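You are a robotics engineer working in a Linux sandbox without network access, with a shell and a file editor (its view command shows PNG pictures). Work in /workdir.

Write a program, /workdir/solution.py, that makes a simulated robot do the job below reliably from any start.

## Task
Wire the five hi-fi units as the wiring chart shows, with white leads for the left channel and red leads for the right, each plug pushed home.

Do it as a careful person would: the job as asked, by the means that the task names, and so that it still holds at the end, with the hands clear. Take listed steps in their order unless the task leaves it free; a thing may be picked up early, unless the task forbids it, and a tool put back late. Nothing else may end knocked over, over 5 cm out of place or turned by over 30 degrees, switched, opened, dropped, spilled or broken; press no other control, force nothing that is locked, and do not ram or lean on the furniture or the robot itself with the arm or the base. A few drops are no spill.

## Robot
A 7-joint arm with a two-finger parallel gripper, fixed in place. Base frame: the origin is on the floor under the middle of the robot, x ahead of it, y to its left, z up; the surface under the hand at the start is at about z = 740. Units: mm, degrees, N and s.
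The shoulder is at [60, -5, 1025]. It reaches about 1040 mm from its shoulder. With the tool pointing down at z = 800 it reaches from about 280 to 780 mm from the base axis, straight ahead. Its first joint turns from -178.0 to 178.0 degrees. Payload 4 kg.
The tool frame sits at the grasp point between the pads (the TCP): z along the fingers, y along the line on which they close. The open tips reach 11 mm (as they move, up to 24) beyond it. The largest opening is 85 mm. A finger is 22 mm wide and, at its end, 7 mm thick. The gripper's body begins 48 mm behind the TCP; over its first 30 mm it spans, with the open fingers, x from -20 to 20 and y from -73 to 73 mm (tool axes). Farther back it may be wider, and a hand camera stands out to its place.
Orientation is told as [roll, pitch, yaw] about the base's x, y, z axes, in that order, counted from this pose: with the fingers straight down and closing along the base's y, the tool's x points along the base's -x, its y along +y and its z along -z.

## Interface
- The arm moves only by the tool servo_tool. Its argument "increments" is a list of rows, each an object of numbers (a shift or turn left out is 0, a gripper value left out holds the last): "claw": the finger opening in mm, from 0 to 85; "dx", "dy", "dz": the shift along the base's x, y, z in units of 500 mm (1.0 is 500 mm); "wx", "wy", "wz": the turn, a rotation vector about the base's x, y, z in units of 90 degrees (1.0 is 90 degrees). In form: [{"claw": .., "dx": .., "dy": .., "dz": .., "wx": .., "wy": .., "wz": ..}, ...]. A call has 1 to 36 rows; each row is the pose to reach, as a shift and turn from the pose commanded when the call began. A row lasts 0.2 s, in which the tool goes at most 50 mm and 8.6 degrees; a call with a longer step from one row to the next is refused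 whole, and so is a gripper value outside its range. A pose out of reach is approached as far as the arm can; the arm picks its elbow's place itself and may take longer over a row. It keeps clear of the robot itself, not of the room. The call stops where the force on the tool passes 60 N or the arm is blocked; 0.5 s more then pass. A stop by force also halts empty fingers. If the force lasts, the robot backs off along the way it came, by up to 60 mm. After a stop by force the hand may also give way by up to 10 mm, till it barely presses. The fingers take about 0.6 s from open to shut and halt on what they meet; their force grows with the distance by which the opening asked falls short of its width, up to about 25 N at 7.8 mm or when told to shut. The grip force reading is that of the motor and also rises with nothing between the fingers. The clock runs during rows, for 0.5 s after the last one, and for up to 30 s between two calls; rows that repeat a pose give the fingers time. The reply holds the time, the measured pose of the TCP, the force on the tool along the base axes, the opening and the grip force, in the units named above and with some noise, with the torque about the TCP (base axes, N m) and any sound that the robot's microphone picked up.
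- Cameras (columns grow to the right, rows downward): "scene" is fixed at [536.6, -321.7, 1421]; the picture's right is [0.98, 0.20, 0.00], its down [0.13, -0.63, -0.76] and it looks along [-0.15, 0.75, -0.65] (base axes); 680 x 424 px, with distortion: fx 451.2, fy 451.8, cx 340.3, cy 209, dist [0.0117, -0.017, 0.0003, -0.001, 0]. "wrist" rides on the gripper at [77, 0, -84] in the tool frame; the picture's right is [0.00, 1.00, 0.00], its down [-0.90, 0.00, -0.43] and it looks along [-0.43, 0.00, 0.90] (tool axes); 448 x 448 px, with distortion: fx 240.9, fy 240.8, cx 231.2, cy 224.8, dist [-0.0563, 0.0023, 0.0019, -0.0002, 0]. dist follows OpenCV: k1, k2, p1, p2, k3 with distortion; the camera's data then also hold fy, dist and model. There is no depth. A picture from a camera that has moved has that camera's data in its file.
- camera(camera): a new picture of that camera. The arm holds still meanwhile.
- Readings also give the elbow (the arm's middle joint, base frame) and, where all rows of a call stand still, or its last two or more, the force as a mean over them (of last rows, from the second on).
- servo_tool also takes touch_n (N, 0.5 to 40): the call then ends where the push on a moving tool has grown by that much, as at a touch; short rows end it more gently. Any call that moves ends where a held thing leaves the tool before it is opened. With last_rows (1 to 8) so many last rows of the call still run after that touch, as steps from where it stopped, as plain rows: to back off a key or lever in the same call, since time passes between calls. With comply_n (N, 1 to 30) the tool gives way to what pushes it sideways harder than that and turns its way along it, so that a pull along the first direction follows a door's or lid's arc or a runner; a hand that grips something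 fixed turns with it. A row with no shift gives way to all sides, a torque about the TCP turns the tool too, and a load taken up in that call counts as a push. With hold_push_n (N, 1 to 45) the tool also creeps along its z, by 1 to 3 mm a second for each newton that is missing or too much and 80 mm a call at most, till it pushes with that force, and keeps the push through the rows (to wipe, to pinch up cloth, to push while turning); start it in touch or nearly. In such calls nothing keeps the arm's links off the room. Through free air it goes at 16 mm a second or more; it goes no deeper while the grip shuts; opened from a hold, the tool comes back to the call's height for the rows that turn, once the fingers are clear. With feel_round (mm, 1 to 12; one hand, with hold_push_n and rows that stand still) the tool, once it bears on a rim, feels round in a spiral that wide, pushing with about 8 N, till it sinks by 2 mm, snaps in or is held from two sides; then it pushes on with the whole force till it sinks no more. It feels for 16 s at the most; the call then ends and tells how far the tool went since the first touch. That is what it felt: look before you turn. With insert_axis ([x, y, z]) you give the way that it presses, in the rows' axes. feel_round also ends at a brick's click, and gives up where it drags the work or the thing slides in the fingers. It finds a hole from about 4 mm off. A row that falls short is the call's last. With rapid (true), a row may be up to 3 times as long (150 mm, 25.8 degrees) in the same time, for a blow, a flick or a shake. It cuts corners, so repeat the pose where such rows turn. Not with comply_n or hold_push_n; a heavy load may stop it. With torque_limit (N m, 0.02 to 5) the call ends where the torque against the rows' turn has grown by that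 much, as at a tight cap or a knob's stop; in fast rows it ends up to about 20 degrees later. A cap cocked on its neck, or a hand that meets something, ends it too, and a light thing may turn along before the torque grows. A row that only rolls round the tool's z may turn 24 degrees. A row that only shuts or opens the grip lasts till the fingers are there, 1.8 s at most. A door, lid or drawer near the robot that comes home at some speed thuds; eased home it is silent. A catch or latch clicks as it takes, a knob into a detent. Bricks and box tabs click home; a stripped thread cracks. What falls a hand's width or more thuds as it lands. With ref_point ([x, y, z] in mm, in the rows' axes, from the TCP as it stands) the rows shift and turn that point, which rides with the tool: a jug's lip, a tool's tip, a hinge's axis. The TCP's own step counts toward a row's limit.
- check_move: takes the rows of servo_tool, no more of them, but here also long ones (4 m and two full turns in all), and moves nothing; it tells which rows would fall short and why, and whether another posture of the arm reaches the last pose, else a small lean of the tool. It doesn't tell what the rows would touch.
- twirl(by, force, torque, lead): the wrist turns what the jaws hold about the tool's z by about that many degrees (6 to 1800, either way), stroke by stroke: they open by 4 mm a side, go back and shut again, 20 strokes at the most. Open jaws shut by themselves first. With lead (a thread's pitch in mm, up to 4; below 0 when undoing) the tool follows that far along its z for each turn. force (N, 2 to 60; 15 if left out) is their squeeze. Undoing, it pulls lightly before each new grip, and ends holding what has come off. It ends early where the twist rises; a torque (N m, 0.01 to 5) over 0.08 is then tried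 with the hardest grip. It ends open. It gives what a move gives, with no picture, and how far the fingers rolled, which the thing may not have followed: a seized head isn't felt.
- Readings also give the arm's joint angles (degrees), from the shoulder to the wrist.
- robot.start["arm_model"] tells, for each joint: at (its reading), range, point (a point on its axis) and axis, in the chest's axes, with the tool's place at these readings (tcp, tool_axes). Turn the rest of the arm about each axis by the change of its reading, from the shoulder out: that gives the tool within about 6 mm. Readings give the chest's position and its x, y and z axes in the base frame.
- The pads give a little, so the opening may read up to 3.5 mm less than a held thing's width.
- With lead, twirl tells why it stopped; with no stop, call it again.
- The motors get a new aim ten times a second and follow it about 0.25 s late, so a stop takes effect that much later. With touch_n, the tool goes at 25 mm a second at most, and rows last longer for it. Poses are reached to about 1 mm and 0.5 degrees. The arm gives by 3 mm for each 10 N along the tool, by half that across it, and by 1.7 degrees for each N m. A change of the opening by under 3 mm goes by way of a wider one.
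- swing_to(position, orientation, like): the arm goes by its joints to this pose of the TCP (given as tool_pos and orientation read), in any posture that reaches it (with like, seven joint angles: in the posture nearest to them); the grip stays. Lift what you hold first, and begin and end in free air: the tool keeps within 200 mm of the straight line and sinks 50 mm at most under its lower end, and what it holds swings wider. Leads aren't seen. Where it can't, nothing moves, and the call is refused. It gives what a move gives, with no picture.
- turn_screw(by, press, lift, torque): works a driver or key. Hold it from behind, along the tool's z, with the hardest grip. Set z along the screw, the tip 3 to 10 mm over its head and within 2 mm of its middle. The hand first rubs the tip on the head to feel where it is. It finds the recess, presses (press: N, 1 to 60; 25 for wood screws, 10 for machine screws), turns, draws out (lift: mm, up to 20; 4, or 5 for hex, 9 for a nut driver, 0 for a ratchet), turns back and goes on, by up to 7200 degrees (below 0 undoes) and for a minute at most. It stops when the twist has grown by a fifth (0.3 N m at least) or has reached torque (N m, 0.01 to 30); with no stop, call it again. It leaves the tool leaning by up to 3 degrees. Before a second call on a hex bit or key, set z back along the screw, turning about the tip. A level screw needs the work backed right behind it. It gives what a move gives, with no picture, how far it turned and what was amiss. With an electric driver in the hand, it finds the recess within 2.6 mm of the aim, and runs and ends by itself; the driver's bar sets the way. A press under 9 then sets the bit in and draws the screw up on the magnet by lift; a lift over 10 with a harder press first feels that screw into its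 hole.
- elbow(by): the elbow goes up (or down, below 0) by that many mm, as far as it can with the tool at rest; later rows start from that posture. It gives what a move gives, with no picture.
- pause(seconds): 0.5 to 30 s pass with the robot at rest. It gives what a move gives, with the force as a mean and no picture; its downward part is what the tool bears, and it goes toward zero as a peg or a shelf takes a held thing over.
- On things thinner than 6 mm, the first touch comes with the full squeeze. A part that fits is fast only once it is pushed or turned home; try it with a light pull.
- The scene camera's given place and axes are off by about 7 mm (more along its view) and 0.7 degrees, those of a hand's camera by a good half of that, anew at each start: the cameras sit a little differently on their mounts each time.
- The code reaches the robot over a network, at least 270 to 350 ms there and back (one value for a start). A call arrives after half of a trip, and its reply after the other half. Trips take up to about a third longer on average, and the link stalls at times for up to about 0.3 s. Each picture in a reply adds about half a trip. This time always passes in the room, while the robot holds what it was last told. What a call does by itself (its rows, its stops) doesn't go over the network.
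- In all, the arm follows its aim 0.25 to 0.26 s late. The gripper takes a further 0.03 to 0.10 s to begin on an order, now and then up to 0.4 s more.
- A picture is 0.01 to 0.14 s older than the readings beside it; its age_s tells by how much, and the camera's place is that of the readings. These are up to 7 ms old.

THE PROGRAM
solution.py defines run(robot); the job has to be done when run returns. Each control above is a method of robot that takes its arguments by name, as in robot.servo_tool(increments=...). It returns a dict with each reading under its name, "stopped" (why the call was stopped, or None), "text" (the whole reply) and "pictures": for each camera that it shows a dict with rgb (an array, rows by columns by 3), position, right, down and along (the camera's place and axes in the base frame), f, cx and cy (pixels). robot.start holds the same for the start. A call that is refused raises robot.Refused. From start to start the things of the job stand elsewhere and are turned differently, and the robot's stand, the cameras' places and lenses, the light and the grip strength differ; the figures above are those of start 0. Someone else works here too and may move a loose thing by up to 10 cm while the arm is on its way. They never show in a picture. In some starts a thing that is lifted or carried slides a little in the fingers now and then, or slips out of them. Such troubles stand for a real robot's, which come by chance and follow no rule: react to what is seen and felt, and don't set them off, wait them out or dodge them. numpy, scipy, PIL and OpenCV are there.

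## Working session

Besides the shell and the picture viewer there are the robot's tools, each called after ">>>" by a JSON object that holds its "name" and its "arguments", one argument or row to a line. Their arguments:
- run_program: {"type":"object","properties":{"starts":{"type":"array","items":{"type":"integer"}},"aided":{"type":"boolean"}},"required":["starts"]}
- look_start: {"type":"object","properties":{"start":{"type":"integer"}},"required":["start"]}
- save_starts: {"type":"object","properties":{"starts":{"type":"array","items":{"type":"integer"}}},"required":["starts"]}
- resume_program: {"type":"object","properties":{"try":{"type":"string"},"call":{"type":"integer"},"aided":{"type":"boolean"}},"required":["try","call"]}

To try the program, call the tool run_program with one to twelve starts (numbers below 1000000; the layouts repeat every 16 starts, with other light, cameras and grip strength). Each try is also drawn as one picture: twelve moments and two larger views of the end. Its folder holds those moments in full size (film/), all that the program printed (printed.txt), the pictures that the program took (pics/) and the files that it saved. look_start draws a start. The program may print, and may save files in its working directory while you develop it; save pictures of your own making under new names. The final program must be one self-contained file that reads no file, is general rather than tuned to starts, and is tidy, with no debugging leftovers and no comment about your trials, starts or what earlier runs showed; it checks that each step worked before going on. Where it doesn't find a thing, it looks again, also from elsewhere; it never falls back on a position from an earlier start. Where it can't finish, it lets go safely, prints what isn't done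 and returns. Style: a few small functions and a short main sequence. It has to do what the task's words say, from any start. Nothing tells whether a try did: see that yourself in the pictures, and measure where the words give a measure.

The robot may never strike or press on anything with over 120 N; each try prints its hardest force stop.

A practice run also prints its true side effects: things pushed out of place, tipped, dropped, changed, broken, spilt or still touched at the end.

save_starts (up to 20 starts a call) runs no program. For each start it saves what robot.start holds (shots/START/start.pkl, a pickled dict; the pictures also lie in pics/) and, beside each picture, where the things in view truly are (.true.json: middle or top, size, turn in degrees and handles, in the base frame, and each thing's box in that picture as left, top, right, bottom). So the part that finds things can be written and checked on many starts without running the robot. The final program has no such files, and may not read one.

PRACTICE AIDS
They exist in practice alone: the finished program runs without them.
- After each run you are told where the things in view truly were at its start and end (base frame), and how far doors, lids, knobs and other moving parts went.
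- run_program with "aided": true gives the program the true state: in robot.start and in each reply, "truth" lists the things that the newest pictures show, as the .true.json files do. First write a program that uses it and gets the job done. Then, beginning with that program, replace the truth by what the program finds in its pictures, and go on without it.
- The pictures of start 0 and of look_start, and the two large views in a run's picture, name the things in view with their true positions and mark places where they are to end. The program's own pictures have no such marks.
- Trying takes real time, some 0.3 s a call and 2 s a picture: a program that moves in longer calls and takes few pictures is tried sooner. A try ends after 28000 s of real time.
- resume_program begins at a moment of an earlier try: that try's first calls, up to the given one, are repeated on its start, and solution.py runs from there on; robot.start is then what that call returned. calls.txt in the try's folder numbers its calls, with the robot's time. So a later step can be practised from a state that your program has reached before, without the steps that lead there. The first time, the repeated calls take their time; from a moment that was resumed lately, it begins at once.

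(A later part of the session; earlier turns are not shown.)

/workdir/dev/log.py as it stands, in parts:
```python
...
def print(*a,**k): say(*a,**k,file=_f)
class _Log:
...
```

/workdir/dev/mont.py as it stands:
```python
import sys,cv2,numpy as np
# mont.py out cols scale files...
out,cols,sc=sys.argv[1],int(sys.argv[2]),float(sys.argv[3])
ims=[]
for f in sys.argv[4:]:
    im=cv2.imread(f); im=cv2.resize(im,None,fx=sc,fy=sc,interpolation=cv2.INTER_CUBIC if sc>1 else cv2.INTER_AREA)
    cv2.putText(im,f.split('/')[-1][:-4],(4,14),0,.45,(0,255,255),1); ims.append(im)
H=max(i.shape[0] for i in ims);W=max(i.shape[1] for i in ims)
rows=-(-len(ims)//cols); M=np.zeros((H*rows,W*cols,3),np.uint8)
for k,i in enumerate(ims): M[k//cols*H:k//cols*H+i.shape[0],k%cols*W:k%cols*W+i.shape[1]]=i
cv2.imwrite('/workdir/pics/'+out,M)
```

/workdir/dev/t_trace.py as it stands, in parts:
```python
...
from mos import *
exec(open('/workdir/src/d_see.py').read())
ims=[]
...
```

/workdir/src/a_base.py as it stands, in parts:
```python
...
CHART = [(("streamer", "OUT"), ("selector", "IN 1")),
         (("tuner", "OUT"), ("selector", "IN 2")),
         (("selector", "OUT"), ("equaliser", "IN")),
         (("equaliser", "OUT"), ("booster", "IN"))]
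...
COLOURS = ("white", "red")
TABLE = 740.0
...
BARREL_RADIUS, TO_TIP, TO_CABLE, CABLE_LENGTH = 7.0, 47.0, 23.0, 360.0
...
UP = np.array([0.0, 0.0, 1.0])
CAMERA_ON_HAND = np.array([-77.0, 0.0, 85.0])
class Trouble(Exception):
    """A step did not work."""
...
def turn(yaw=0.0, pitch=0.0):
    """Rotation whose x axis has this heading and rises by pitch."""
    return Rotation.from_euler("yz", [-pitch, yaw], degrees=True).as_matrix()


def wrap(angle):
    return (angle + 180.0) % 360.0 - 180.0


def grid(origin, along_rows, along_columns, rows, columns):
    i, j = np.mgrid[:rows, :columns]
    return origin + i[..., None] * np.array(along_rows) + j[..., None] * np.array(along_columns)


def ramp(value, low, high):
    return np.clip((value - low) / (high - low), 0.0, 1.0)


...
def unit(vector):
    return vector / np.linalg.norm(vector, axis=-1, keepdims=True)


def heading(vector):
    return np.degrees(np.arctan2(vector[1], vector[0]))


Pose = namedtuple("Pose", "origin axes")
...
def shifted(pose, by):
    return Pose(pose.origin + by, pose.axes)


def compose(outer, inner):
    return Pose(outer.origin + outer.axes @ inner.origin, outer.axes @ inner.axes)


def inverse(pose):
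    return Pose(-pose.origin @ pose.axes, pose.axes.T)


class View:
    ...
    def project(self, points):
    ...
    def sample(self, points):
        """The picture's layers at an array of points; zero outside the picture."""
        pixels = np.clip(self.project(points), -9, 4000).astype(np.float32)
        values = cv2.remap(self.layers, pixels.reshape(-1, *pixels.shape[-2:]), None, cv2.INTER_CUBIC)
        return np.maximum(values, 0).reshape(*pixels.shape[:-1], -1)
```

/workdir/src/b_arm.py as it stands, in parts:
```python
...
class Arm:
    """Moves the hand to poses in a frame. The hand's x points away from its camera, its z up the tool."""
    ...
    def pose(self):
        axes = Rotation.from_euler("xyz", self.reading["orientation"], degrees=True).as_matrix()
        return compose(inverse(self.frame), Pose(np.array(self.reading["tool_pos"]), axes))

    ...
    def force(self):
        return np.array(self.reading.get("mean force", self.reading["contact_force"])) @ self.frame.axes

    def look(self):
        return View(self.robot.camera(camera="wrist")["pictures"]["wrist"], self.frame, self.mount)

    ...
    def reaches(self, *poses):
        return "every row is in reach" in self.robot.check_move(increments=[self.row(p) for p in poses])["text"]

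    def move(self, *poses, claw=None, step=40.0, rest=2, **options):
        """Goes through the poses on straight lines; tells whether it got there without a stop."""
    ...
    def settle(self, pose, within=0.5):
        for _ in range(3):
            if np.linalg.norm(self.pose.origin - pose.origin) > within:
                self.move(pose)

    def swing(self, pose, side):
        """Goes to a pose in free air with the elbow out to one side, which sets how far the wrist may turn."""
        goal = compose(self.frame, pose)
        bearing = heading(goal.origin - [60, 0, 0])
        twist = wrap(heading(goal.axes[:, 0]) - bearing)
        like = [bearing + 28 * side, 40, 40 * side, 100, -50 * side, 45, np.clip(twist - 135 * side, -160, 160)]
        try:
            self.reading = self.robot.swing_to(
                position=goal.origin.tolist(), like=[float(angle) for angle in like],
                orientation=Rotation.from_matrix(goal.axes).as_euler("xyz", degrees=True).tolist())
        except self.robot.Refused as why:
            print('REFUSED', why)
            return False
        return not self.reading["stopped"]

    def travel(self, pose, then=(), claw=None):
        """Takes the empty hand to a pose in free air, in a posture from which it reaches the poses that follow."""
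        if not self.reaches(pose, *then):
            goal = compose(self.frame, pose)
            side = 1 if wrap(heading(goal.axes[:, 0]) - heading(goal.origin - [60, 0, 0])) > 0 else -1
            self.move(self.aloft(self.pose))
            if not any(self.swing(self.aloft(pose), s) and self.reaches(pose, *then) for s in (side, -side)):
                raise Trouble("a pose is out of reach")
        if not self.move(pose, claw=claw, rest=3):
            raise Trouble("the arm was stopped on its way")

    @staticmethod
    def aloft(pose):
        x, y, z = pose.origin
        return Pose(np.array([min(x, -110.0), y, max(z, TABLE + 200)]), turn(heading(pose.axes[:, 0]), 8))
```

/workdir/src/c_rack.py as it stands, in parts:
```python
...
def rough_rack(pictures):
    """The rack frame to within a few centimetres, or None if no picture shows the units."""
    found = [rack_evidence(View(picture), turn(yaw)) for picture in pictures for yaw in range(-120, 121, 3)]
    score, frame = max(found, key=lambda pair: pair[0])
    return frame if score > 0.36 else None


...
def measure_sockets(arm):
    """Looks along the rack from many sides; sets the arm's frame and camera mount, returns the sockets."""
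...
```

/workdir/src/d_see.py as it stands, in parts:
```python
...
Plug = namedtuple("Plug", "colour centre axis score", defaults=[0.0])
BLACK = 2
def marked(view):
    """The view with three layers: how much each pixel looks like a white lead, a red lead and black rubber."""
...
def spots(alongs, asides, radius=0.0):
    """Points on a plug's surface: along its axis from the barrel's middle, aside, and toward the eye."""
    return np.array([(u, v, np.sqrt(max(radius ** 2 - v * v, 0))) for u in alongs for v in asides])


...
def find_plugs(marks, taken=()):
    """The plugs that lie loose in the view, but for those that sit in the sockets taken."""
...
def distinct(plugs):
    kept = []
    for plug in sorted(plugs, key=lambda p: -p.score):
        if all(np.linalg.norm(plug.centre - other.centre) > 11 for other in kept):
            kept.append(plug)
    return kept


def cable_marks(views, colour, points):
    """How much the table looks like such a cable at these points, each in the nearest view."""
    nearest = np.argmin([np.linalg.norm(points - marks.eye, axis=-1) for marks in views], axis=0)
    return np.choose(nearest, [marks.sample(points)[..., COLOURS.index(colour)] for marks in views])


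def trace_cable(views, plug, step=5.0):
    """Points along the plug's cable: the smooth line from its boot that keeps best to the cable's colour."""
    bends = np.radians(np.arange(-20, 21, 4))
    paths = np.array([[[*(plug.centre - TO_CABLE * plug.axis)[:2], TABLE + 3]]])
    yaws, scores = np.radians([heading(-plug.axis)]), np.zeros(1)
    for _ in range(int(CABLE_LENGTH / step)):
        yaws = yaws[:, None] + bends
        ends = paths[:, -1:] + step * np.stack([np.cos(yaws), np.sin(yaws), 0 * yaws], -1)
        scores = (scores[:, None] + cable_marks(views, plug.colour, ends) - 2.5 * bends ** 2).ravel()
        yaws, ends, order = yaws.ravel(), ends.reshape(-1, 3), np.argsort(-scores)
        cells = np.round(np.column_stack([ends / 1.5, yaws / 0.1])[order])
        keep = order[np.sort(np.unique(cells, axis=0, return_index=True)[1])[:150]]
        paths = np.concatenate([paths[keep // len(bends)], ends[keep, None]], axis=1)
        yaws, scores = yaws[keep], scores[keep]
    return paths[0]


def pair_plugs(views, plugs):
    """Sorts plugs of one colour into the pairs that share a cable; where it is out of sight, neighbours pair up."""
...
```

```bash
cd /workdir && python3 - <<'E'
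s=open('src/d_see.py').read()
s=s.replace("def trace_cable(views, plug, step=5.0):","def trace_cable(views, plug, length=CABLE_LENGTH, step=5.0):").replace("int(CABLE_LENGTH / step)","int(length / step)")
open('src/d_see.py','w').write(s)
s=open('src/b_arm.py').read()
s=s.replace("print('REFUSED', why)","print('REFUSED', why)  #DBG")
open('src/b_arm.py','w').write(s)
E
cat > src/e_hand.py <<'E'
# ---------------------------------------------------------------- handling a plug

FINGER_REACH, FINGER_WIDTH, FINGER_THICKNESS = 23.9, 22.0, 7.0
HOME, AT_THE_DOOR = -17.0, -53.0
CARRYING_HEIGHT = TABLE + 75


def hand_at(point, yaw, lean, height):
    """The hand with its fingertips over this point and their lowest edge that high over the table."""
    axes = turn(yaw, lean)
    tips = [*point[:2], TABLE + height + FINGER_WIDTH / 2 * np.sin(np.radians(lean))]
    return Pose(tips + FINGER_REACH * axes[:, 2], axes)


def hand_for(held, centre):
    """The hand that holds its plug's barrel at this place, pointing at the units."""
    return compose(Pose(np.array(centre, float), np.eye(3)), inverse(held))


def in_hand(hand, plug):
    """A lying plug's pose in the hand, once the fingers have shut on it."""
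    held = compose(inverse(hand), Pose(plug.centre, turn(heading(hand.axes[:, 0]))))
    return Pose(held.origin * [1, 0, 1], held.axes)


def eye_over(point, yaw, lean, back, height=205.0):
    axes = turn(yaw, lean)
    return Pose(point + turn(yaw) @ [-back, 0, height] - axes @ CAMERA_ON_HAND, axes)


def look_closely(arm, plug, socket):
    """Looks down on a plug, in a posture that can pick it and reach the socket; gives the view and the lean."""
    yaw, plans = heading(plug.axis), []
    for lean, back in ((10, 20), (10, 60), (10, 100), (18, 100), (26, 120)):
        grip = hand_at(plug.centre, yaw, lean, 0)
        plans.append([eye_over(plug.centre, yaw, back / 5, back), shifted(grip, 15 * plug.axis),
                      hand_for(in_hand(grip, plug), socket + [HOME + 15, 0, 0])])
    choice = arm.travel_any(plans, claw=22)
    return marked(arm.look()), max(10, 8 * choice - 6)


def distance_from(plugs, places):
    """How far each place lies outside these plugs, seen from above."""
    alongs = np.arange(-21.0, 46.0, 3.0)
    radii = np.interp(alongs, [-21, -12, -9, 12, 18], [3.5, 5, BARREL_RADIUS, BARREL_RADIUS, 3])
    gaps = [(cdist(places[..., :2].reshape(-1, 2), (p.centre + np.outer(alongs, p.axis))[:, :2]) - radii).min(1)
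            for p in plugs]
    return np.min(gaps + [np.full(places[..., 0].size, 99.0)], axis=0).reshape(places.shape[:-1])


def plan_landing(marks, plug, others, tried):
    """Where the fingertips come down astride the plug or its cable: along, aside and their opening;
    also whether something lies on the pin. Off the barrel, they have to slide to it."""
    axes = turn(heading(plug.axis))
    places = grid(plug.centre + axes @ [-90, -40, 0], axes[:, 0], axes[:, 1], 181, 81)
    along = np.arange(-90, 91)[:, None]
    cable = cdist(places[..., :2].reshape(-1, 2), trace_cable([marks], plug, 80)[:, :2]).min(1).reshape(181, 81)
    own = np.minimum(distance_from([plug], places), cable - 3)
    solid = 1.0 * (distance_from(others, places) < 0.5)
    foreign = np.maximum(ramp(marks.sample(places)[..., :BLACK].max(-1), 0.3, 0.7) * (own > 1.5), solid)
    size = (int(FINGER_WIDTH) + 3, int(FINGER_THICKNESS) + 4)
    under = ndimage.uniform_filter(np.maximum(foreign, own < 0), size)
    passed = np.cumsum(ndimage.uniform_filter(solid, (size[0], 35))[:, 40:41], axis=0)
    slide = 0.002 * abs(along) + 0.1 * (abs(along + 2) > 5) + 0.1 * abs(passed - passed[90])
    slide = slide + sum(np.exp(-((along - earlier) / 15) ** 2) for earlier in tried)
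    too_near = places[..., 0] > -22 - 35 * abs(plug.axis[1])
    best = (np.inf,)
    for opening in (23, 19, 15, 11):
        side = int(opening + FINGER_THICKNESS) // 2
        cost = (5 * (np.roll(under, side, 1) + np.roll(under, -side, 1)) + slide + 9 * too_near
                + 5 * ndimage.uniform_filter(foreign, (size[0], opening)) + 9 * (own > opening / 2 - 5)
                + 0.004 * (23 - opening) + 0.005 * abs(np.arange(-40, 41)))[20:-30, 25:-25]
        i, j = np.unravel_index(np.argmin(cost), cost.shape)
        best = min(best, (cost[i, j], i - 70, j - 15, opening))
    print('   landing', np.round(best, 2), 'pin', foreign[100:140, 30:51].mean().round(3))  #DBG
    _dbg_land(marks, places, foreign, own, best)  #DBG
    return *best[1:], foreign[100:140, 30:51].mean() > 0.02


def land(arm, point, yaw, lean, opening, sight=UP):
    """Brings the fingertips down along a line of sight till they feel the table; gives the table's offset."""
    def at(height):
        return hand_at(point + sight * (height - BARREL_RADIUS) / sight[2], yaw, lean, height)

    if not (arm.move(hand_at(arm.pose.origin, yaw, lean, 100), at(100), claw=opening, rest=0)
            and arm.move(at(40), step=20, rest=3)):
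        raise Trouble("the arm was stopped on its way")
    arm.settle(at(40), 0.8)
    if arm.move(at(8), step=5, rest=1, touch_n=5):
        arm.move(at(-4), step=1.5, touch_n=3)
    offset = arm.pose.origin[2] - at(0).origin[2]
    print('   touch', round(offset, 1), arm.force.round(1))  #DBG
    if offset > 2.0:
        raise Trouble("the fingers came down on something")
    return offset


def shut(arm, least, most):
    arm.move(claw=0, rest=3)
    if not least < arm.gap < most:
        raise Trouble("the fingers did not shut on the right thing")


def pick(arm, plug, socket, taken, tried):
    """Takes a loose plug by its barrel and lifts it; gives its pose in the hand."""
    marks, lean = look_closely(arm, plug, socket)
    seen = find_plugs(marks, taken)
    found = [p for p in seen if p.colour == plug.colour and np.linalg.norm(p.centre - plug.centre) < 12]
    if not found:
        raise Trouble("the plug is not where it was")
    plug, yaw = found[0], heading(found[0].axis)
    others = [p for p in seen if p is not plug] + [Plug(None, home, np.eye(3)[0]) for home in taken]
    along, aside, opening, pinned = plan_landing(marks, plug, others, tried)
    tried.append(along)
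    point = plug.centre + turn(yaw) @ [along, aside, 0]
    floor = land(arm, point, yaw, lean, opening, unit(marks.eye - point))
    grip = hand_at(plug.centre + plug.axis * np.clip(along, -7, 3), yaw, lean, floor + 1)
    if abs(along + 2) > 5:
        grip = hand_at(plug.centre - 2 * plug.axis, yaw, lean, floor + 1)
        arm.move(hand_at(plug.centre + plug.axis * along, yaw, lean, floor + 1), claw=19, rest=3)
        arm.move(grip, step=5, touch_n=8)
    else:
        arm.move(grip)
    shut(arm, 11.5, 16)
    held = in_hand(arm.pose, plug._replace(centre=plug.centre + floor * UP))
    back = -45.0 * plug.axis * (pinned or plug.centre[0] > -100)
    arm.move(shifted(arm.pose, 2 * UP + back), step=15, rest=0)
    return held


def carry(arm, held, socket):
    """Takes the plug over the other leads to just before the socket."""
    here = arm.pose
    door = hand_for(held, socket + [AT_THE_DOOR, 0, 0])
    over = hand_for(held, [AT_THE_DOOR - 10, socket[1], CARRYING_HEIGHT])
    if not arm.move(shifted(here, UP * (over.origin[2] - here.origin[2])), over, door, step=25, rest=3):
        raise Trouble("the arm was stopped on its way")
    arm.settle(door)


def push_home(arm, held, socket):
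    """Pushes the plug in till it stops; tells whether it went the whole way."""
    arm.move(hand_for(held, socket + [HOME - 14, 0, 0]), step=4, rest=0, touch_n=12)
    if not arm.reading["stopped"]:
        arm.move(hand_for(held, socket + [HOME + 14, 0, 0]), step=2, touch_n=18)
    depth = compose(arm.pose, held).origin - socket
    print('   pushed', depth.round(1), arm.force.round(1))  #DBG
    return depth[0] > HOME - 4


def release(arm):
    arm.move(shifted(arm.pose, [-1.5, 0, 0]), claw=24, rest=3)
    arm.move(shifted(arm.pose, [-8, 0, 45]), step=20, rest=0)


def put_down(arm):
    """Lays down what the fingers hold, away from the units, and lifts the hand clear."""
    if 3 < arm.gap < 18 and arm.pose.origin[2] > TABLE + 35:
        arm.move(shifted(arm.pose, [min(-150 - arm.pose.origin[0], 0), 0, 0]), step=15)
        arm.move(Pose(np.array([*arm.pose.origin[:2], TABLE + 22]), arm.pose.axes), step=5, touch_n=3)
    arm.move(claw=max(arm.gap, 24), rest=3)
    arm.move(shifted(arm.pose, UP * max(TABLE + 130 - arm.pose.origin[2], 0)), step=20)


def tow(arm, views, plug):
    """Draws a plug into the open by its cable."""
    cable, side, options = trace_cable(views, plug), np.sign(plug.centre[1]), []
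    for i in range(5, 45):
        yaw = (heading(cable[i + 2] - cable[i - 2]) + 90 - 30 * side) % 180 - 90 + 30 * side
        axes = turn(yaw)
        beside = cable[i] + spots(range(-12, 13, 3), (-16, -13, -10, -7, 7, 10, 13, 16)) @ axes.T
        crowd = sum(cable_marks(views, colour, beside).mean() for colour in COLOURS)
        faint = 1 - cable_marks(views, plug.colour, cable[i - 3:i + 4]).mean()
        overhang = max(abs(cable[i, 1]) + abs(axes[1]) @ [20, 65, 0] - 390, 0) + max(cable[i, 0] + 80, 0)
        options.append((5 * crowd + faint + overhang / 20 + max(-230 - cable[i, 0], 0) / 50 + i / 200, i, yaw))
    _, i, yaw = min(options)
    goal = np.maximum(cable[i] - [130, 180 * side * (abs(plug.centre[1]) > 300), 0], [-290, -400, 0])
    print('   tow', min(options), cable[i].round(), goal.round())  #DBG
    arm.travel(hand_at(cable[i], yaw, 0, 130), [hand_at(cable[i], yaw, 0, 0), hand_at(goal, yaw, 0, 0)], claw=16)
    floor = land(arm, cable[i], yaw, 0, 16)
    arm.move(hand_at(cable[i], yaw, 0, floor + 0.5))
    shut(arm, 1, 7)
    arm.move(hand_at(cable[i], yaw, 0, 20), hand_at(goal, yaw, 0, 20), step=5, touch_n=6)
    arm.move(hand_at(arm.pose.origin, yaw, 0, 5))
    arm.move(claw=24, rest=3)
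    arm.move(shifted(arm.pose, 100 * UP))


E
cat > src/f_main.py <<'E'
# ---------------------------------------------------------------- the job

class Lead:
    """A lead: its plugs that still lie loose and the sockets that they are meant for."""

    def __init__(self, loose, ends):
        self.colour, self.loose, self.ends, self.wired, self.tried = loose[0].colour, loose, ends, [], []


def survey(arm, taken, x=-160.0, ys=(-260.0, 0.0, 260.0)):
    """Looks over the table; gives the views and the loose plugs in them."""
    views = []
    for y in sorted(ys, reverse=bool(arm.pose.origin[1] > 0)):
        arm.travel(Pose(np.array([x, y, TABLE + 200]), turn()), claw=85)
        views.append(marked(arm.look()))
    return views, distinct([plug for marks in views for plug in find_plugs(marks, taken)])


def find_leads(views, plugs, sockets):
    """Pairs the plugs and gives each lead the line of the chart that lies nearest to it."""
    leads = []
    for colour in COLOURS:
        own = [plug for plug in plugs if plug.colour == colour][:2 * len(CHART)]
        if len(own) < 2 * len(CHART):
            raise Trouble(f"not all {colour} plugs are in sight")
        pairs = sorted(pair_plugs(views, own), key=lambda pair: sum(plug.centre[1] for plug in pair))
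        links = sorted(([(*end, colour) for end in link] for link in CHART),
                       key=lambda ends: sum(sockets[end][1] for end in ends))
        leads += map(Lead, pairs, links)
    return leads


def follow(leads, plugs):
    """Gives each lead's loose plugs their new places; tells whether all of them were seen."""
    complete = True
    for colour in COLOURS:
        known = [(lead, i) for lead in leads if lead.colour == colour for i in range(len(lead.loose))]
        seen = [plug for plug in plugs if plug.colour == colour]
        complete &= len(seen) >= len(known)
        if known and seen:
            moved = cdist([lead.loose[i].centre for lead, i in known], [plug.centre for plug in seen])
            for k, n in zip(*linear_sum_assignment(np.log(moved + 5) - 3 * np.array([plug.score for plug in seen]))):
                lead, i = known[k]
                if moved[k, n] > 8: print('   moved', colour, lead.loose[i].centre[:2].round(), seen[n].centre[:2].round(), round(seen[n].score, 2))  #DBG
                lead.loose[i] = seen[n]
    return complete


def is_awkward(plug):
    """Whether the hand cannot get at a plug: it lies beside the units, off the mat's left end or turned away."""
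    return plug.centre[0] > -34 or plug.centre[1] > 342 or plug.axis[0] < 0.3


def next_move(leads, sockets):
    """The lead, plug and socket whose cable will come to lie on the fewest loose plugs."""
    loose = [plug for lead in leads for plug in lead.loose]

    def cost(move):
        lead, plug, end = move
        ys = [plug.centre[1], sockets[end][1], *(sockets[name][1] for name in lead.wired)]
        buried = sum(ramp(min(p.centre[1] - min(ys), max(ys) - p.centre[1]), -35, -10) for p in loose if p is not plug)
        return buried + np.ptp(ys) / 300 + 0.7 * len(lead.tried) - 9 * is_awkward(plug)

    return min(((lead, plug, end) for lead in leads for plug in lead.loose for end in lead.ends), key=cost)


def wire(arm, lead, plug, end, sockets, taken):
    held = pick(arm, plug, sockets[end], taken, lead.tried)
    carry(arm, held, sockets[end])
    _dbg_hand(arm, plug, held, end)  #DBG
    if not 11.5 < arm.gap < 16:
        raise Trouble("the plug has slipped out")
    if not push_home(arm, held, sockets[end]):
        raise Trouble("the plug did not go in")
    _dbg_hand(arm, plug, held, end)  #DBG
    release(arm)
    _dbg_hand(arm, plug, held, end)  #DBG
    lead.loose = [p for p in lead.loose if p is not plug]
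    lead.ends.remove(end)
    lead.wired.append(end)
    lead.tried = []


def run(robot):
    robot = _Log(robot)  #DBG
    arm = Arm(robot)
    arm.frame = rough_rack(list(robot.start["pictures"].values()))
    arm.travel(Pose(np.array([-150, 0, 1000.]), turn()))
    sockets = measure_sockets(arm)
    sockets = {name: point - 0.7 * UP for name, point in sockets.items()}
    _dbg_rack(arm, sockets)  #DBG
    views, plugs = survey(arm, [])
    leads = find_leads(views, plugs, sockets)
    for attempt in range(30):
        if not any(lead.ends for lead in leads):
            break
        lead, plug, end = next_move(leads, sockets)
        print('MOVE', attempt, plug.colour, plug.centre[:2].round(), round(heading(plug.axis)), round(plug.score, 2), end, round(sockets[end][1]))  #DBG
        _dbg_survey(views, leads, plug, attempt)  #DBG
        try:
            if is_awkward(plug) or len(lead.tried) > 2:
                lead.tried = []
                tow(arm, views, plug)
            else:
                wire(arm, lead, plug, end, sockets, [sockets[n] + [HOME, 0, 0] for l in leads for n in l.wired])
        except Trouble as trouble:
            say(attempt, 'trouble:', trouble); print('TROUBLE', trouble)  #DBG
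            put_down(arm)
        views, plugs = survey(arm, [sockets[n] + [HOME, 0, 0] for l in leads for n in l.wired])
        if not follow(leads, plugs):
            print('INCOMPLETE')  #DBG
    _dbg_survey(views, leads, plug, 99)  #DBG
    say('left', [end for lead in leads for end in lead.ends], 'attempts', attempt)  #DBG
E
cat >> dev/log.py <<'E'
_D={'hand':[],'survey':[],'land':[]}; _N=[0]
def _dump(): _pk.dump(_D,open('d.pkl','wb'))
def _dbg_rack(arm,sockets):
    _D.update(frame=tuple(arm.frame),mount=arm.mount,sockets=sockets); print('RACK',arm.frame.origin.round(1),round(heading(arm.frame.axes[:,0]),2),arm.mount.round(2),list(sockets.values())[0].round(1)); _dump()
def _dbg_hand(arm,plug,held,end):
    arm.look(); _D['hand'].append(dict(n=arm.robot.n,att=_N[0],colour=plug.colour,held=tuple(held),pose=tuple(arm.pose),end=end,gap=arm.gap)); _dump()
def _dbg_survey(views,leads,plug,k):
    _N[0]=k
    G=grid([60,460,744.],[-1.25,0,0],[0,-1.25,0],320,700)
    near=np.argmin([np.linalg.norm(G-v.eye,axis=-1) for v in views[:3]],0)
    im=np.choose(near[...,None],[cv2.remap(v.picture['rgb'],v.project(G).astype(np.float32),None,cv2.INTER_CUBIC) for v in views[:3]]).copy()
    px=lambda p:(int((460-p[1])/1.25),int((60-p[0])/1.25))
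    for i,l in enumerate(leads):
        for p in l.loose:
            cv2.putText(im,str(i),px(p.centre+[0,-8,0]),0,.4,(0,255,0) if p is plug else (255,255,0),1); cv2.circle(im,px(p.centre),1,(0,0,255),-1); cv2.circle(im,px(p.centre+47*p.axis),1,(0,255,255),-1)
    cv2.imwrite('s%02d.jpg'%k,im[:,:,::-1])
def _dbg_land(marks,places,foreign,own,best):
    im=cv2.remap(marks.picture['rgb'],marks.project(places).astype(np.float32),None,cv2.INTER_CUBIC)
    im=cv2.resize(im,None,fx=2,fy=2,interpolation=cv2.INTER_CUBIC); _,a,b,o=best
    for s in (-1,1):
        c=b+40.5+s*(o/2+3.5); cv2.rectangle(im,(int(2*(c-3.5)),int(2*(a+90.5-11))),(int(2*(c+3.5)),int(2*(a+90.5+11))),(0,255,0),1)
    cv2.imwrite('l%02d.png'%_N[0],im[::-1,::-1,::-1])
E
python3 - <<'E'
s=open('/workdir/src/b_arm.py').read()
a=s.index("    def travel(self"); b=s.index("    @staticmethod")
s=s[:a]+'''    def travel_any(self, plans, claw=None):
        """Each plan is a pose in free air and the poses to follow. Takes the empty hand to the start of the
        first plan that is in reach, changing posture if need be, and gives that plan's number."""
        goal = compose(self.frame, plans[0][0])
        side = 1 if wrap(heading(goal.axes[:, 0]) - heading(goal.origin - [60, 0, 0])) > 0 else -1
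        for posture in (None, side, -side):
            if posture:
                self.move(self.aloft(self.pose))
                self.swing(self.aloft(plans[0][0]), posture)
            for number, plan in enumerate(plans):
                if self.reaches(*plan):
                    if not self.move(plan[0], claw=claw, rest=3):
                        raise Trouble("the arm was stopped on its way")
                    return number
        raise Trouble("a pose is out of reach")

    def travel(self, pose, then=(), claw=None):
        self.travel_any([[pose, *then]], claw)

'''+s[b:]
open('/workdir/src/b_arm.py','w').write(s)
E
cat > build.sh <<'E'
#!/bin/bash
cd /workdir; cat src/a_base.py src/b_arm.py src/c_rack.py src/d_see.py src/e_hand.py dev/log.py src/f_main.py > solution.py; python3 -c "import solution" && rm -f log.txt; wc -l solution.py
E
chmod +x build.sh; ./build.sh
```

```text
819 solution.py
```

>>> {"name": "run_program", "arguments": {
  "starts": [2,7]
}}

```text
start 2: the program ran to its end; ended at 1294 s after 739 calls; force stops 0; side effects: none; picture: runs/010_start2/film.png
truly, at the start (base frame, mm): white jack lead middle [357.0, -96.0, 743.0]; white jack plug middle [478.0, -66.0, 747.0], turned 95.0 degrees; white jack plug middle [481.0, -106.0, 747.0], turned 95.0 degrees; red jack lead middle [405.0, -167.0, 743.0]; red jack plug middle [527.0, -144.0, 747.0], turned 91.0 degrees; red jack plug middle [528.0, -184.0, 747.0], turned 91.0 degrees; white jack lead middle [338.0, 118.0, 743.0]; white jack plug middle [463.0, 116.0, 747.0], turned 79.0 degrees; white jack plug middle [455.0, 76.0, 747.0], turned 79.0 degrees; red jack lead middle [404.0, -31.0, 743.0]; red jack plug middle [513.0, 28.0, 747.0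], turned 109.0 degrees; red jack plug middle [526.0, -10.0, 747.0], turned 109.0 degrees; white jack lead middle [369.0, -236.0, 743.0]; white jack plug middle [492.0, -216.0, 747.0], turned 90.0 degrees; white jack plug middle [492.0, -256.0, 747.0], turned 90.0 degrees; red jack lead middle [391.0, -296.0, 743.0]
truly, at the end (base frame, mm): white jack lead middle [465.0, -47.0, 757.0]; white jack plug middle [585.0, -3.0, 774.0], turned 90.0 degrees; white jack plug middle [585.0, -95.0, 774.0], turned 90.0 degrees; red jack lead middle [471.0, -77.0, 758.0]; red jack plug middle [585.0, -125.0, 774.0], turned 90.0 degrees; red jack plug middle [585.0, -33.0, 774.0], turned 90.0 degrees; white jack lead middle [437.0, 45.0, 752.0]; white jack plug middle [488.0, 25.0, 747.0], turned 85.0 degrees; white jack plug middle [585.0, 88.0, 774.0], turned 89.0 degrees; red jack lead middle [439.0, 48.0, 755.0]; red jack plug middle [585.0, 58.0, 774.0], turned 90.0 degrees; red jack plug middle [525.0, 2.0, 747.0], turned 96.0 degrees; white jack lead middle [398.0, -144.0, 760.0]; white jack plug middle [585.0, -215.0, 774.0], turned 90.0 degrees; white jack plug middle [225.0, -146.0, 693.0], turned -86.0 degrees; red jack lead middle [444.0, -243.0, 751.0]
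14 trouble: the fingers came down on something
16 trouble: the fingers came down on something
17 trouble: the fingers came down on something
18 trouble: the fingers came down on something
19 trouble: the fingers came down on something
20 trouble: the fingers came down on something
21 trouble: the fingers came down on something
22 trouble: the fingers came down on something
23 trouble: the fingers came down on something
25 trouble: the fingers came down on something
26 trouble: the fingers came down on something
27 trouble: the fingers came down on something
28 trouble: the fingers came down on something
29 trouble: the fingers came down on something
left [('booster', 'IN', 'white'), ('equaliser', 'IN', 'white'), ('selector', 'IN 2', 'white'), ('booster', 'IN', 'red'), ('equaliser', 'IN', 'red'), ('selector', 'IN 2', 'red')] attempts 29

start 7: the program crashed; ended at 1075 s after 616 calls; force stops 0; side effects: none; picture: runs/010_start7/film.png
truly, at the start (base frame, mm): white jack lead middle [309.0, -76.0, 743.0]; white jack plug middle [433.0, -64.0, 747.0], turned 87.0 degrees; white jack plug middle [430.0, -104.0, 747.0], turned 87.0 degrees; red jack lead middle [303.0, -144.0, 743.0]; red jack plug middle [427.0, -140.0, 747.0], turned 83.0 degrees; red jack plug middle [422.0, -180.0, 747.0], turned 83.0 degrees; white jack lead middle [347.0, 135.0, 743.0]; white jack plug middle [469.0, 110.0, 747.0], turned 69.0 degrees; white jack plug middle [455.0, 72.0, 747.0], turned 69.0 degrees; red jack lead middle [353.0, -3.0, 743.0]; red jack plug middle [474.0, 25.0, 747.0], turned 94.0 degrees; red jack plug middle [477.0, -15.0, 747.0], turned 94.0 degrees; white jack lead middle [345.0, -254.0, 743.0]; white jack plug middle [466.0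, -222.0, 747.0], turned 95.0 degrees; white jack plug middle [470.0, -262.0, 747.0], turned 95.0 degrees; red jack lead middle [361.0, -330.0, 743.0]
truly, at the end (base frame, mm): white jack lead middle [412.0, -70.0, 750.0]; white jack plug middle [518.0, 11.0, 751.0], turned 117.0 degrees; white jack plug middle [535.0, -95.0, 774.0], turned 90.0 degrees; red jack lead middle [441.0, -119.0, 760.0]; red jack plug middle [535.0, -125.0, 774.0], turned 90.0 degrees; red jack plug middle [535.0, -33.0, 774.0], turned 90.0 degrees; white jack lead middle [446.0, -33.0, 765.0]; white jack plug middle [535.0, -155.0, 774.0], turned 90.0 degrees; white jack plug middle [535.0, 88.0, 774.0], turned 90.0 degrees; red jack lead middle [433.0, -65.0, 761.0]; red jack plug middle [535.0, 58.0, 774.0], turned 91.0 degrees; red jack plug middle [535.0, -185.0, 774.0], turned 90.0 degrees; white jack lead middle [441.0, -269.0, 763.0]; white jack plug middle [535.0, -215.0, 774.0], turned 90.0 degrees; white jack plug middle [535.0, -398.0, 774.0], turned 90.0 degrees; red jack lead middle [400.0, -248.0, 753.0]
9 trouble: the plug did not go in
16 trouble: the fingers came down on something
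17 trouble: the fingers came down on something
18 trouble: the fingers came down on something
19 trouble: a pose is out of reach
Traceback (most recent call last):
  File "solution.py", line 809, in run
    tow(arm, views, plug)
    ~~~^^^^^^^^^^^^^^^^^^
  File "solution.py", line 656, in tow
    arm.travel(hand_at(cable[i], yaw, 0, 130), [hand_at(cable[i], yaw, 0, 0), hand_at(goal, yaw, 0, 0)], claw=16)
    ~~~~~~~~~~^^^^^^^^^^^^^^^^^^^^^^^^^^^^^^^^^^^^^^^^^^^^^^^^^^^^^^^^^^^^^^^^^^^^^^^^^^^^^^^^^^^^^^^^^^^^^^^^^^^
  File "solution.py", line 207, in travel
    self.travel_any([[pose, *then]], claw)
    ~~~~~~~~~~~~~~~^^^^^^^^^^^^^^^^^^^^^^^
  File "solution.py", line 204, in travel_any
    raise Trouble("a pose is out of reach")
<run_path>.Trouble: a pose is out of reach

During handling of the above exception, another exception occurred:

Traceback (most recent call last):
  File "solution.py", line 814, in run
    put_down(arm)
    ~~~~~~~~^^^^^
  File "solution.py", line 638, in put_down
    arm.move(claw=max(arm.gap, 24), rest=3)
    ~~~~~~~~^^^^^^^^^^^^^^^^^^^^^^^^^^^^^^^
  File "solution.py", line 166, in move
    self.reading = self.robot.servo_tool(increments=rows, **options)
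                   ~~~~~~~~~~~~~~~~~~~~~^^^^^^^^^^^^^^^^^^^^^^^^^^^^
  File "solution.py", line 675, in g
    t=_tm.time(); r=f(**a)
                    ~^^^^^
Refused: 85.1 is not a number from 0 to 85
```

```bash
cd /workdir && grep -v '^  #' runs/010_start2/log.txt | cut -c1-150 | head -90; python3 dev/mont.py m.png 2 1 runs/010_start2/s{00,04,08,10,12,14,16,99}.jpg
```

```text
  check: would fall short: row 1 (row 1: joint 7 at its end (1 is at the shoulder); short by 51.0 mm and 6.0 degrees; another posture of the arm reach
RACK [ 590.5 -202.9    0. ] 0.02 [ 2.7  -3.16  4.9  -0.1   0.06  0.12] [  0.  291.3 775. ]
MOVE 0 red [-150. -287.] -14 0.81 ('equaliser', 'OUT', 'red') -285
   landing [ 0.  0.  0. 23.] pin 0.013
   touch 0.5 [ 0.2  0.7 -0.5]
   pushed [-17.6  -0.4  -0.8] [-1.2  0.4 -1. ]
   moved red [-143. -248.] [ -93. -228.] 0.79
MOVE 1 white [-147.  282.] -11 0.88 ('tuner', 'OUT', 'white') 291
   landing [ 0.  0.  0. 23.] pin 0.0
   touch -0.1 [-0.6 -0.1 -0.5]
   pushed [-17.5  -0.1  -0.9] [-2.6 -1.  -0.9]
   moved white [-139.  322.] [-68. 355.] 0.73
MOVE 2 white [-68. 355.] 21 0.73 ('selector', 'IN 2', 'white') 48
   tow (np.float32(0.049539648), 17, np.float64(39.00000000000023)) [-165.  309.  743.] [-290.  129.  743.]
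   touch 0.4 [0.9 0.6 0.2]
   moved white [-68. 355.] [-162.  248.] 0.91
MOVE 3 white [-110.  -13.] -3 0.81 ('selector', 'OUT', 'white') -12
   landing [ 0.  0.  0. 23.] pin 0.0
   touch -0.1 [-0.6 -0.4  1.1]
   pushed [-17.2  -0.   -1.5] [-1.6  1.1 -0.3]
   moved white [-110.  -54.] [-84. -70.] 0.85
MOVE 4 white [-121.   97.] 8 0.79 ('selector', 'IN 1', 'white') 108
   landing [-0.  0.  0. 23.] pin 0.0
   touch -0.0 [0.8 0.2 1.2]
   pushed [-16.9  -0.5  -1.1] [-2.1  0.8 -0.9]
   moved white [-124.  134.] [-68. 176.] 0.75
MOVE 5 red [-76.  58.] -3 0.72 ('selector', 'IN 1', 'red') 78
   landing [-0.  0.  0. 23.] pin 0.0
   touch 0.1 [-0.2  0.  -0.4]
   pushed [-18.1  -0.2  -1.5] [-1.9  0.  -1.4]
   moved white [-84. -70.] [-65. -75.] 0.83
   moved red [-75.  17.] [-60.   7.] 0.72
MOVE 6 red [-86. 226.] 18 0.79 ('tuner', 'OUT', 'red') 261
   landing [ 0.  0.  0. 23.] pin 0.0
   touch 0.1 [ 0.7 -0.2  0.6]
   pushed [-17.8  -0.1  -1.4] [-1.4 -0.3  0. ]
   moved white [-162.  248.] [-114.  232.] 0.64
   moved red [-76. 188.] [-85. 191.] 0.76
MOVE 7 red [-88. -86.] -11 0.78 ('selector', 'OUT', 'red') -42
   landing [  0.21 -19.    -2.    23.  ] pin 0.169
   touch 0.2 [-1.5  0.1  2.6]
   pushed [-17.6   0.   -0.7] [-1.  -0.3 -2.9]
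   moved white [-65. -75.] [-56. -72.] 0.84
MOVE 8 white [ -91. -209.] 0 0.81 ('equaliser', 'OUT', 'white') -255
   landing [  0.33 -31.     0.    23.  ] pin 0.112
   touch -0.0 [ 0.7 -0.3 -0.4]
   pushed [-17.8  -0.3  -0.7] [-2.2 -1.3 -2.7]
   moved red [ -92. -228.] [ -65. -229.] 0.79
MOVE 9 white [-64. 179.] 24 0.76 ('streamer', 'OUT', 'white') 200
   landing [  0.57 -31.    -6.    23.  ] pin 0.129
   touch -0.0 [-0.2  0.5  0.4]
   pushed [-17.5  -0.2  -0.8] [-0.7  0.6 -3.6]
   moved red [-60.   7.] [-48.   2.] 0.76
   moved red [-86. 192.] [-78. 203.] 0.78
MOVE 10 red [-48.   2.] -3 0.76 ('streamer', 'OUT', 'red') 170
   landing [  0.91 -70.     3.    23.  ] pin 0.31
   touch -0.0 [0.2 1.3 0.8]
   pushed [-17.6  -0.3  -1.1] [-2.8  0.2 -3.3]
   moved white [-56. -72.] [-136.  -11.] 0.53
MOVE 11 white [-136.  -11.] -93 0.53 ('equaliser', 'IN', 'white') -195
   tow (np.float32(-0.033795096), 5, np.float64(-99.00000000000006)) [-128.   36.  743.] [-258.   36.  743.]
   touch 0.4 [0.2 0.5 0.7]
   moved white [-136.  -11.] [-273.   -6.] 0.88
MOVE 12 white [-273.   -6.] -132 0.88 ('equaliser', 'IN', 'white') -195
   tow (np.float64(0.017411905961128016), 8, np.float64(44.999695289767715)) [-230.   40.  743.] [-290.   40.  743.]
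   touch 0.2 [0.  0.1 1.5]
INCOMPLETE
MOVE 13 white [-273.   -6.] -132 0.88 ('equaliser', 'IN', 'white') -195
   tow (np.float32(0.02193851), 14, np.float64(43.00030471023234)) [-225.   69.  743.] [-290.   69.  743.]
   touch 0.3 [0.2 1.  0.1]
INCOMPLETE
MOVE 14 white [-273.   -6.] -132 0.88 ('equaliser', 'IN', 'white') -195
   tow (np.float32(0.04413106), 20, np.float64(-2.029446268519024)) [-206.   90.  743.] [-290.   90.  743.]
   touch 3.9 [-0.8 -0.2  1.6]
TROUBLE the fingers came down on something
INCOMPLETE
MOVE 15 white [-273.   -6.] -132 0.88 ('equaliser', 'IN', 'white') -195
   tow (np.float32(0.07886695), 23, np.float64(-1.0009148740873997)) [-209.  105.  743.] [-290.  105.  743.]
   touch 0.1 [-0.4 -0.4  0.4]
INCOMPLETE
MOVE 16 white [-273.   -6.] -132 0.88 ('equaliser', 'IN', 'white') -195
   tow (np.float32(0.11011764), 33, np.float64(-28.0)) [-153.   86.  743.] [-283.   86.  743.]
   touch 2.4 [0.9 0.7 0. ]
TROUBLE the fingers came down on something
INCOMPLETE
MOVE 17 white [-273.   -6.] -132 0.88 ('equaliser', 'IN', 'white') -195
   tow (np.float32(0.108098015), 22, np.float64(0.9616312267025648)) [-212.  104.  743.] [-290.  104.  743.]
   touch 4.0 [ 0.4 -0.2  0.5]
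TROUBLE the fingers came down on something
INCOMPLETE
```

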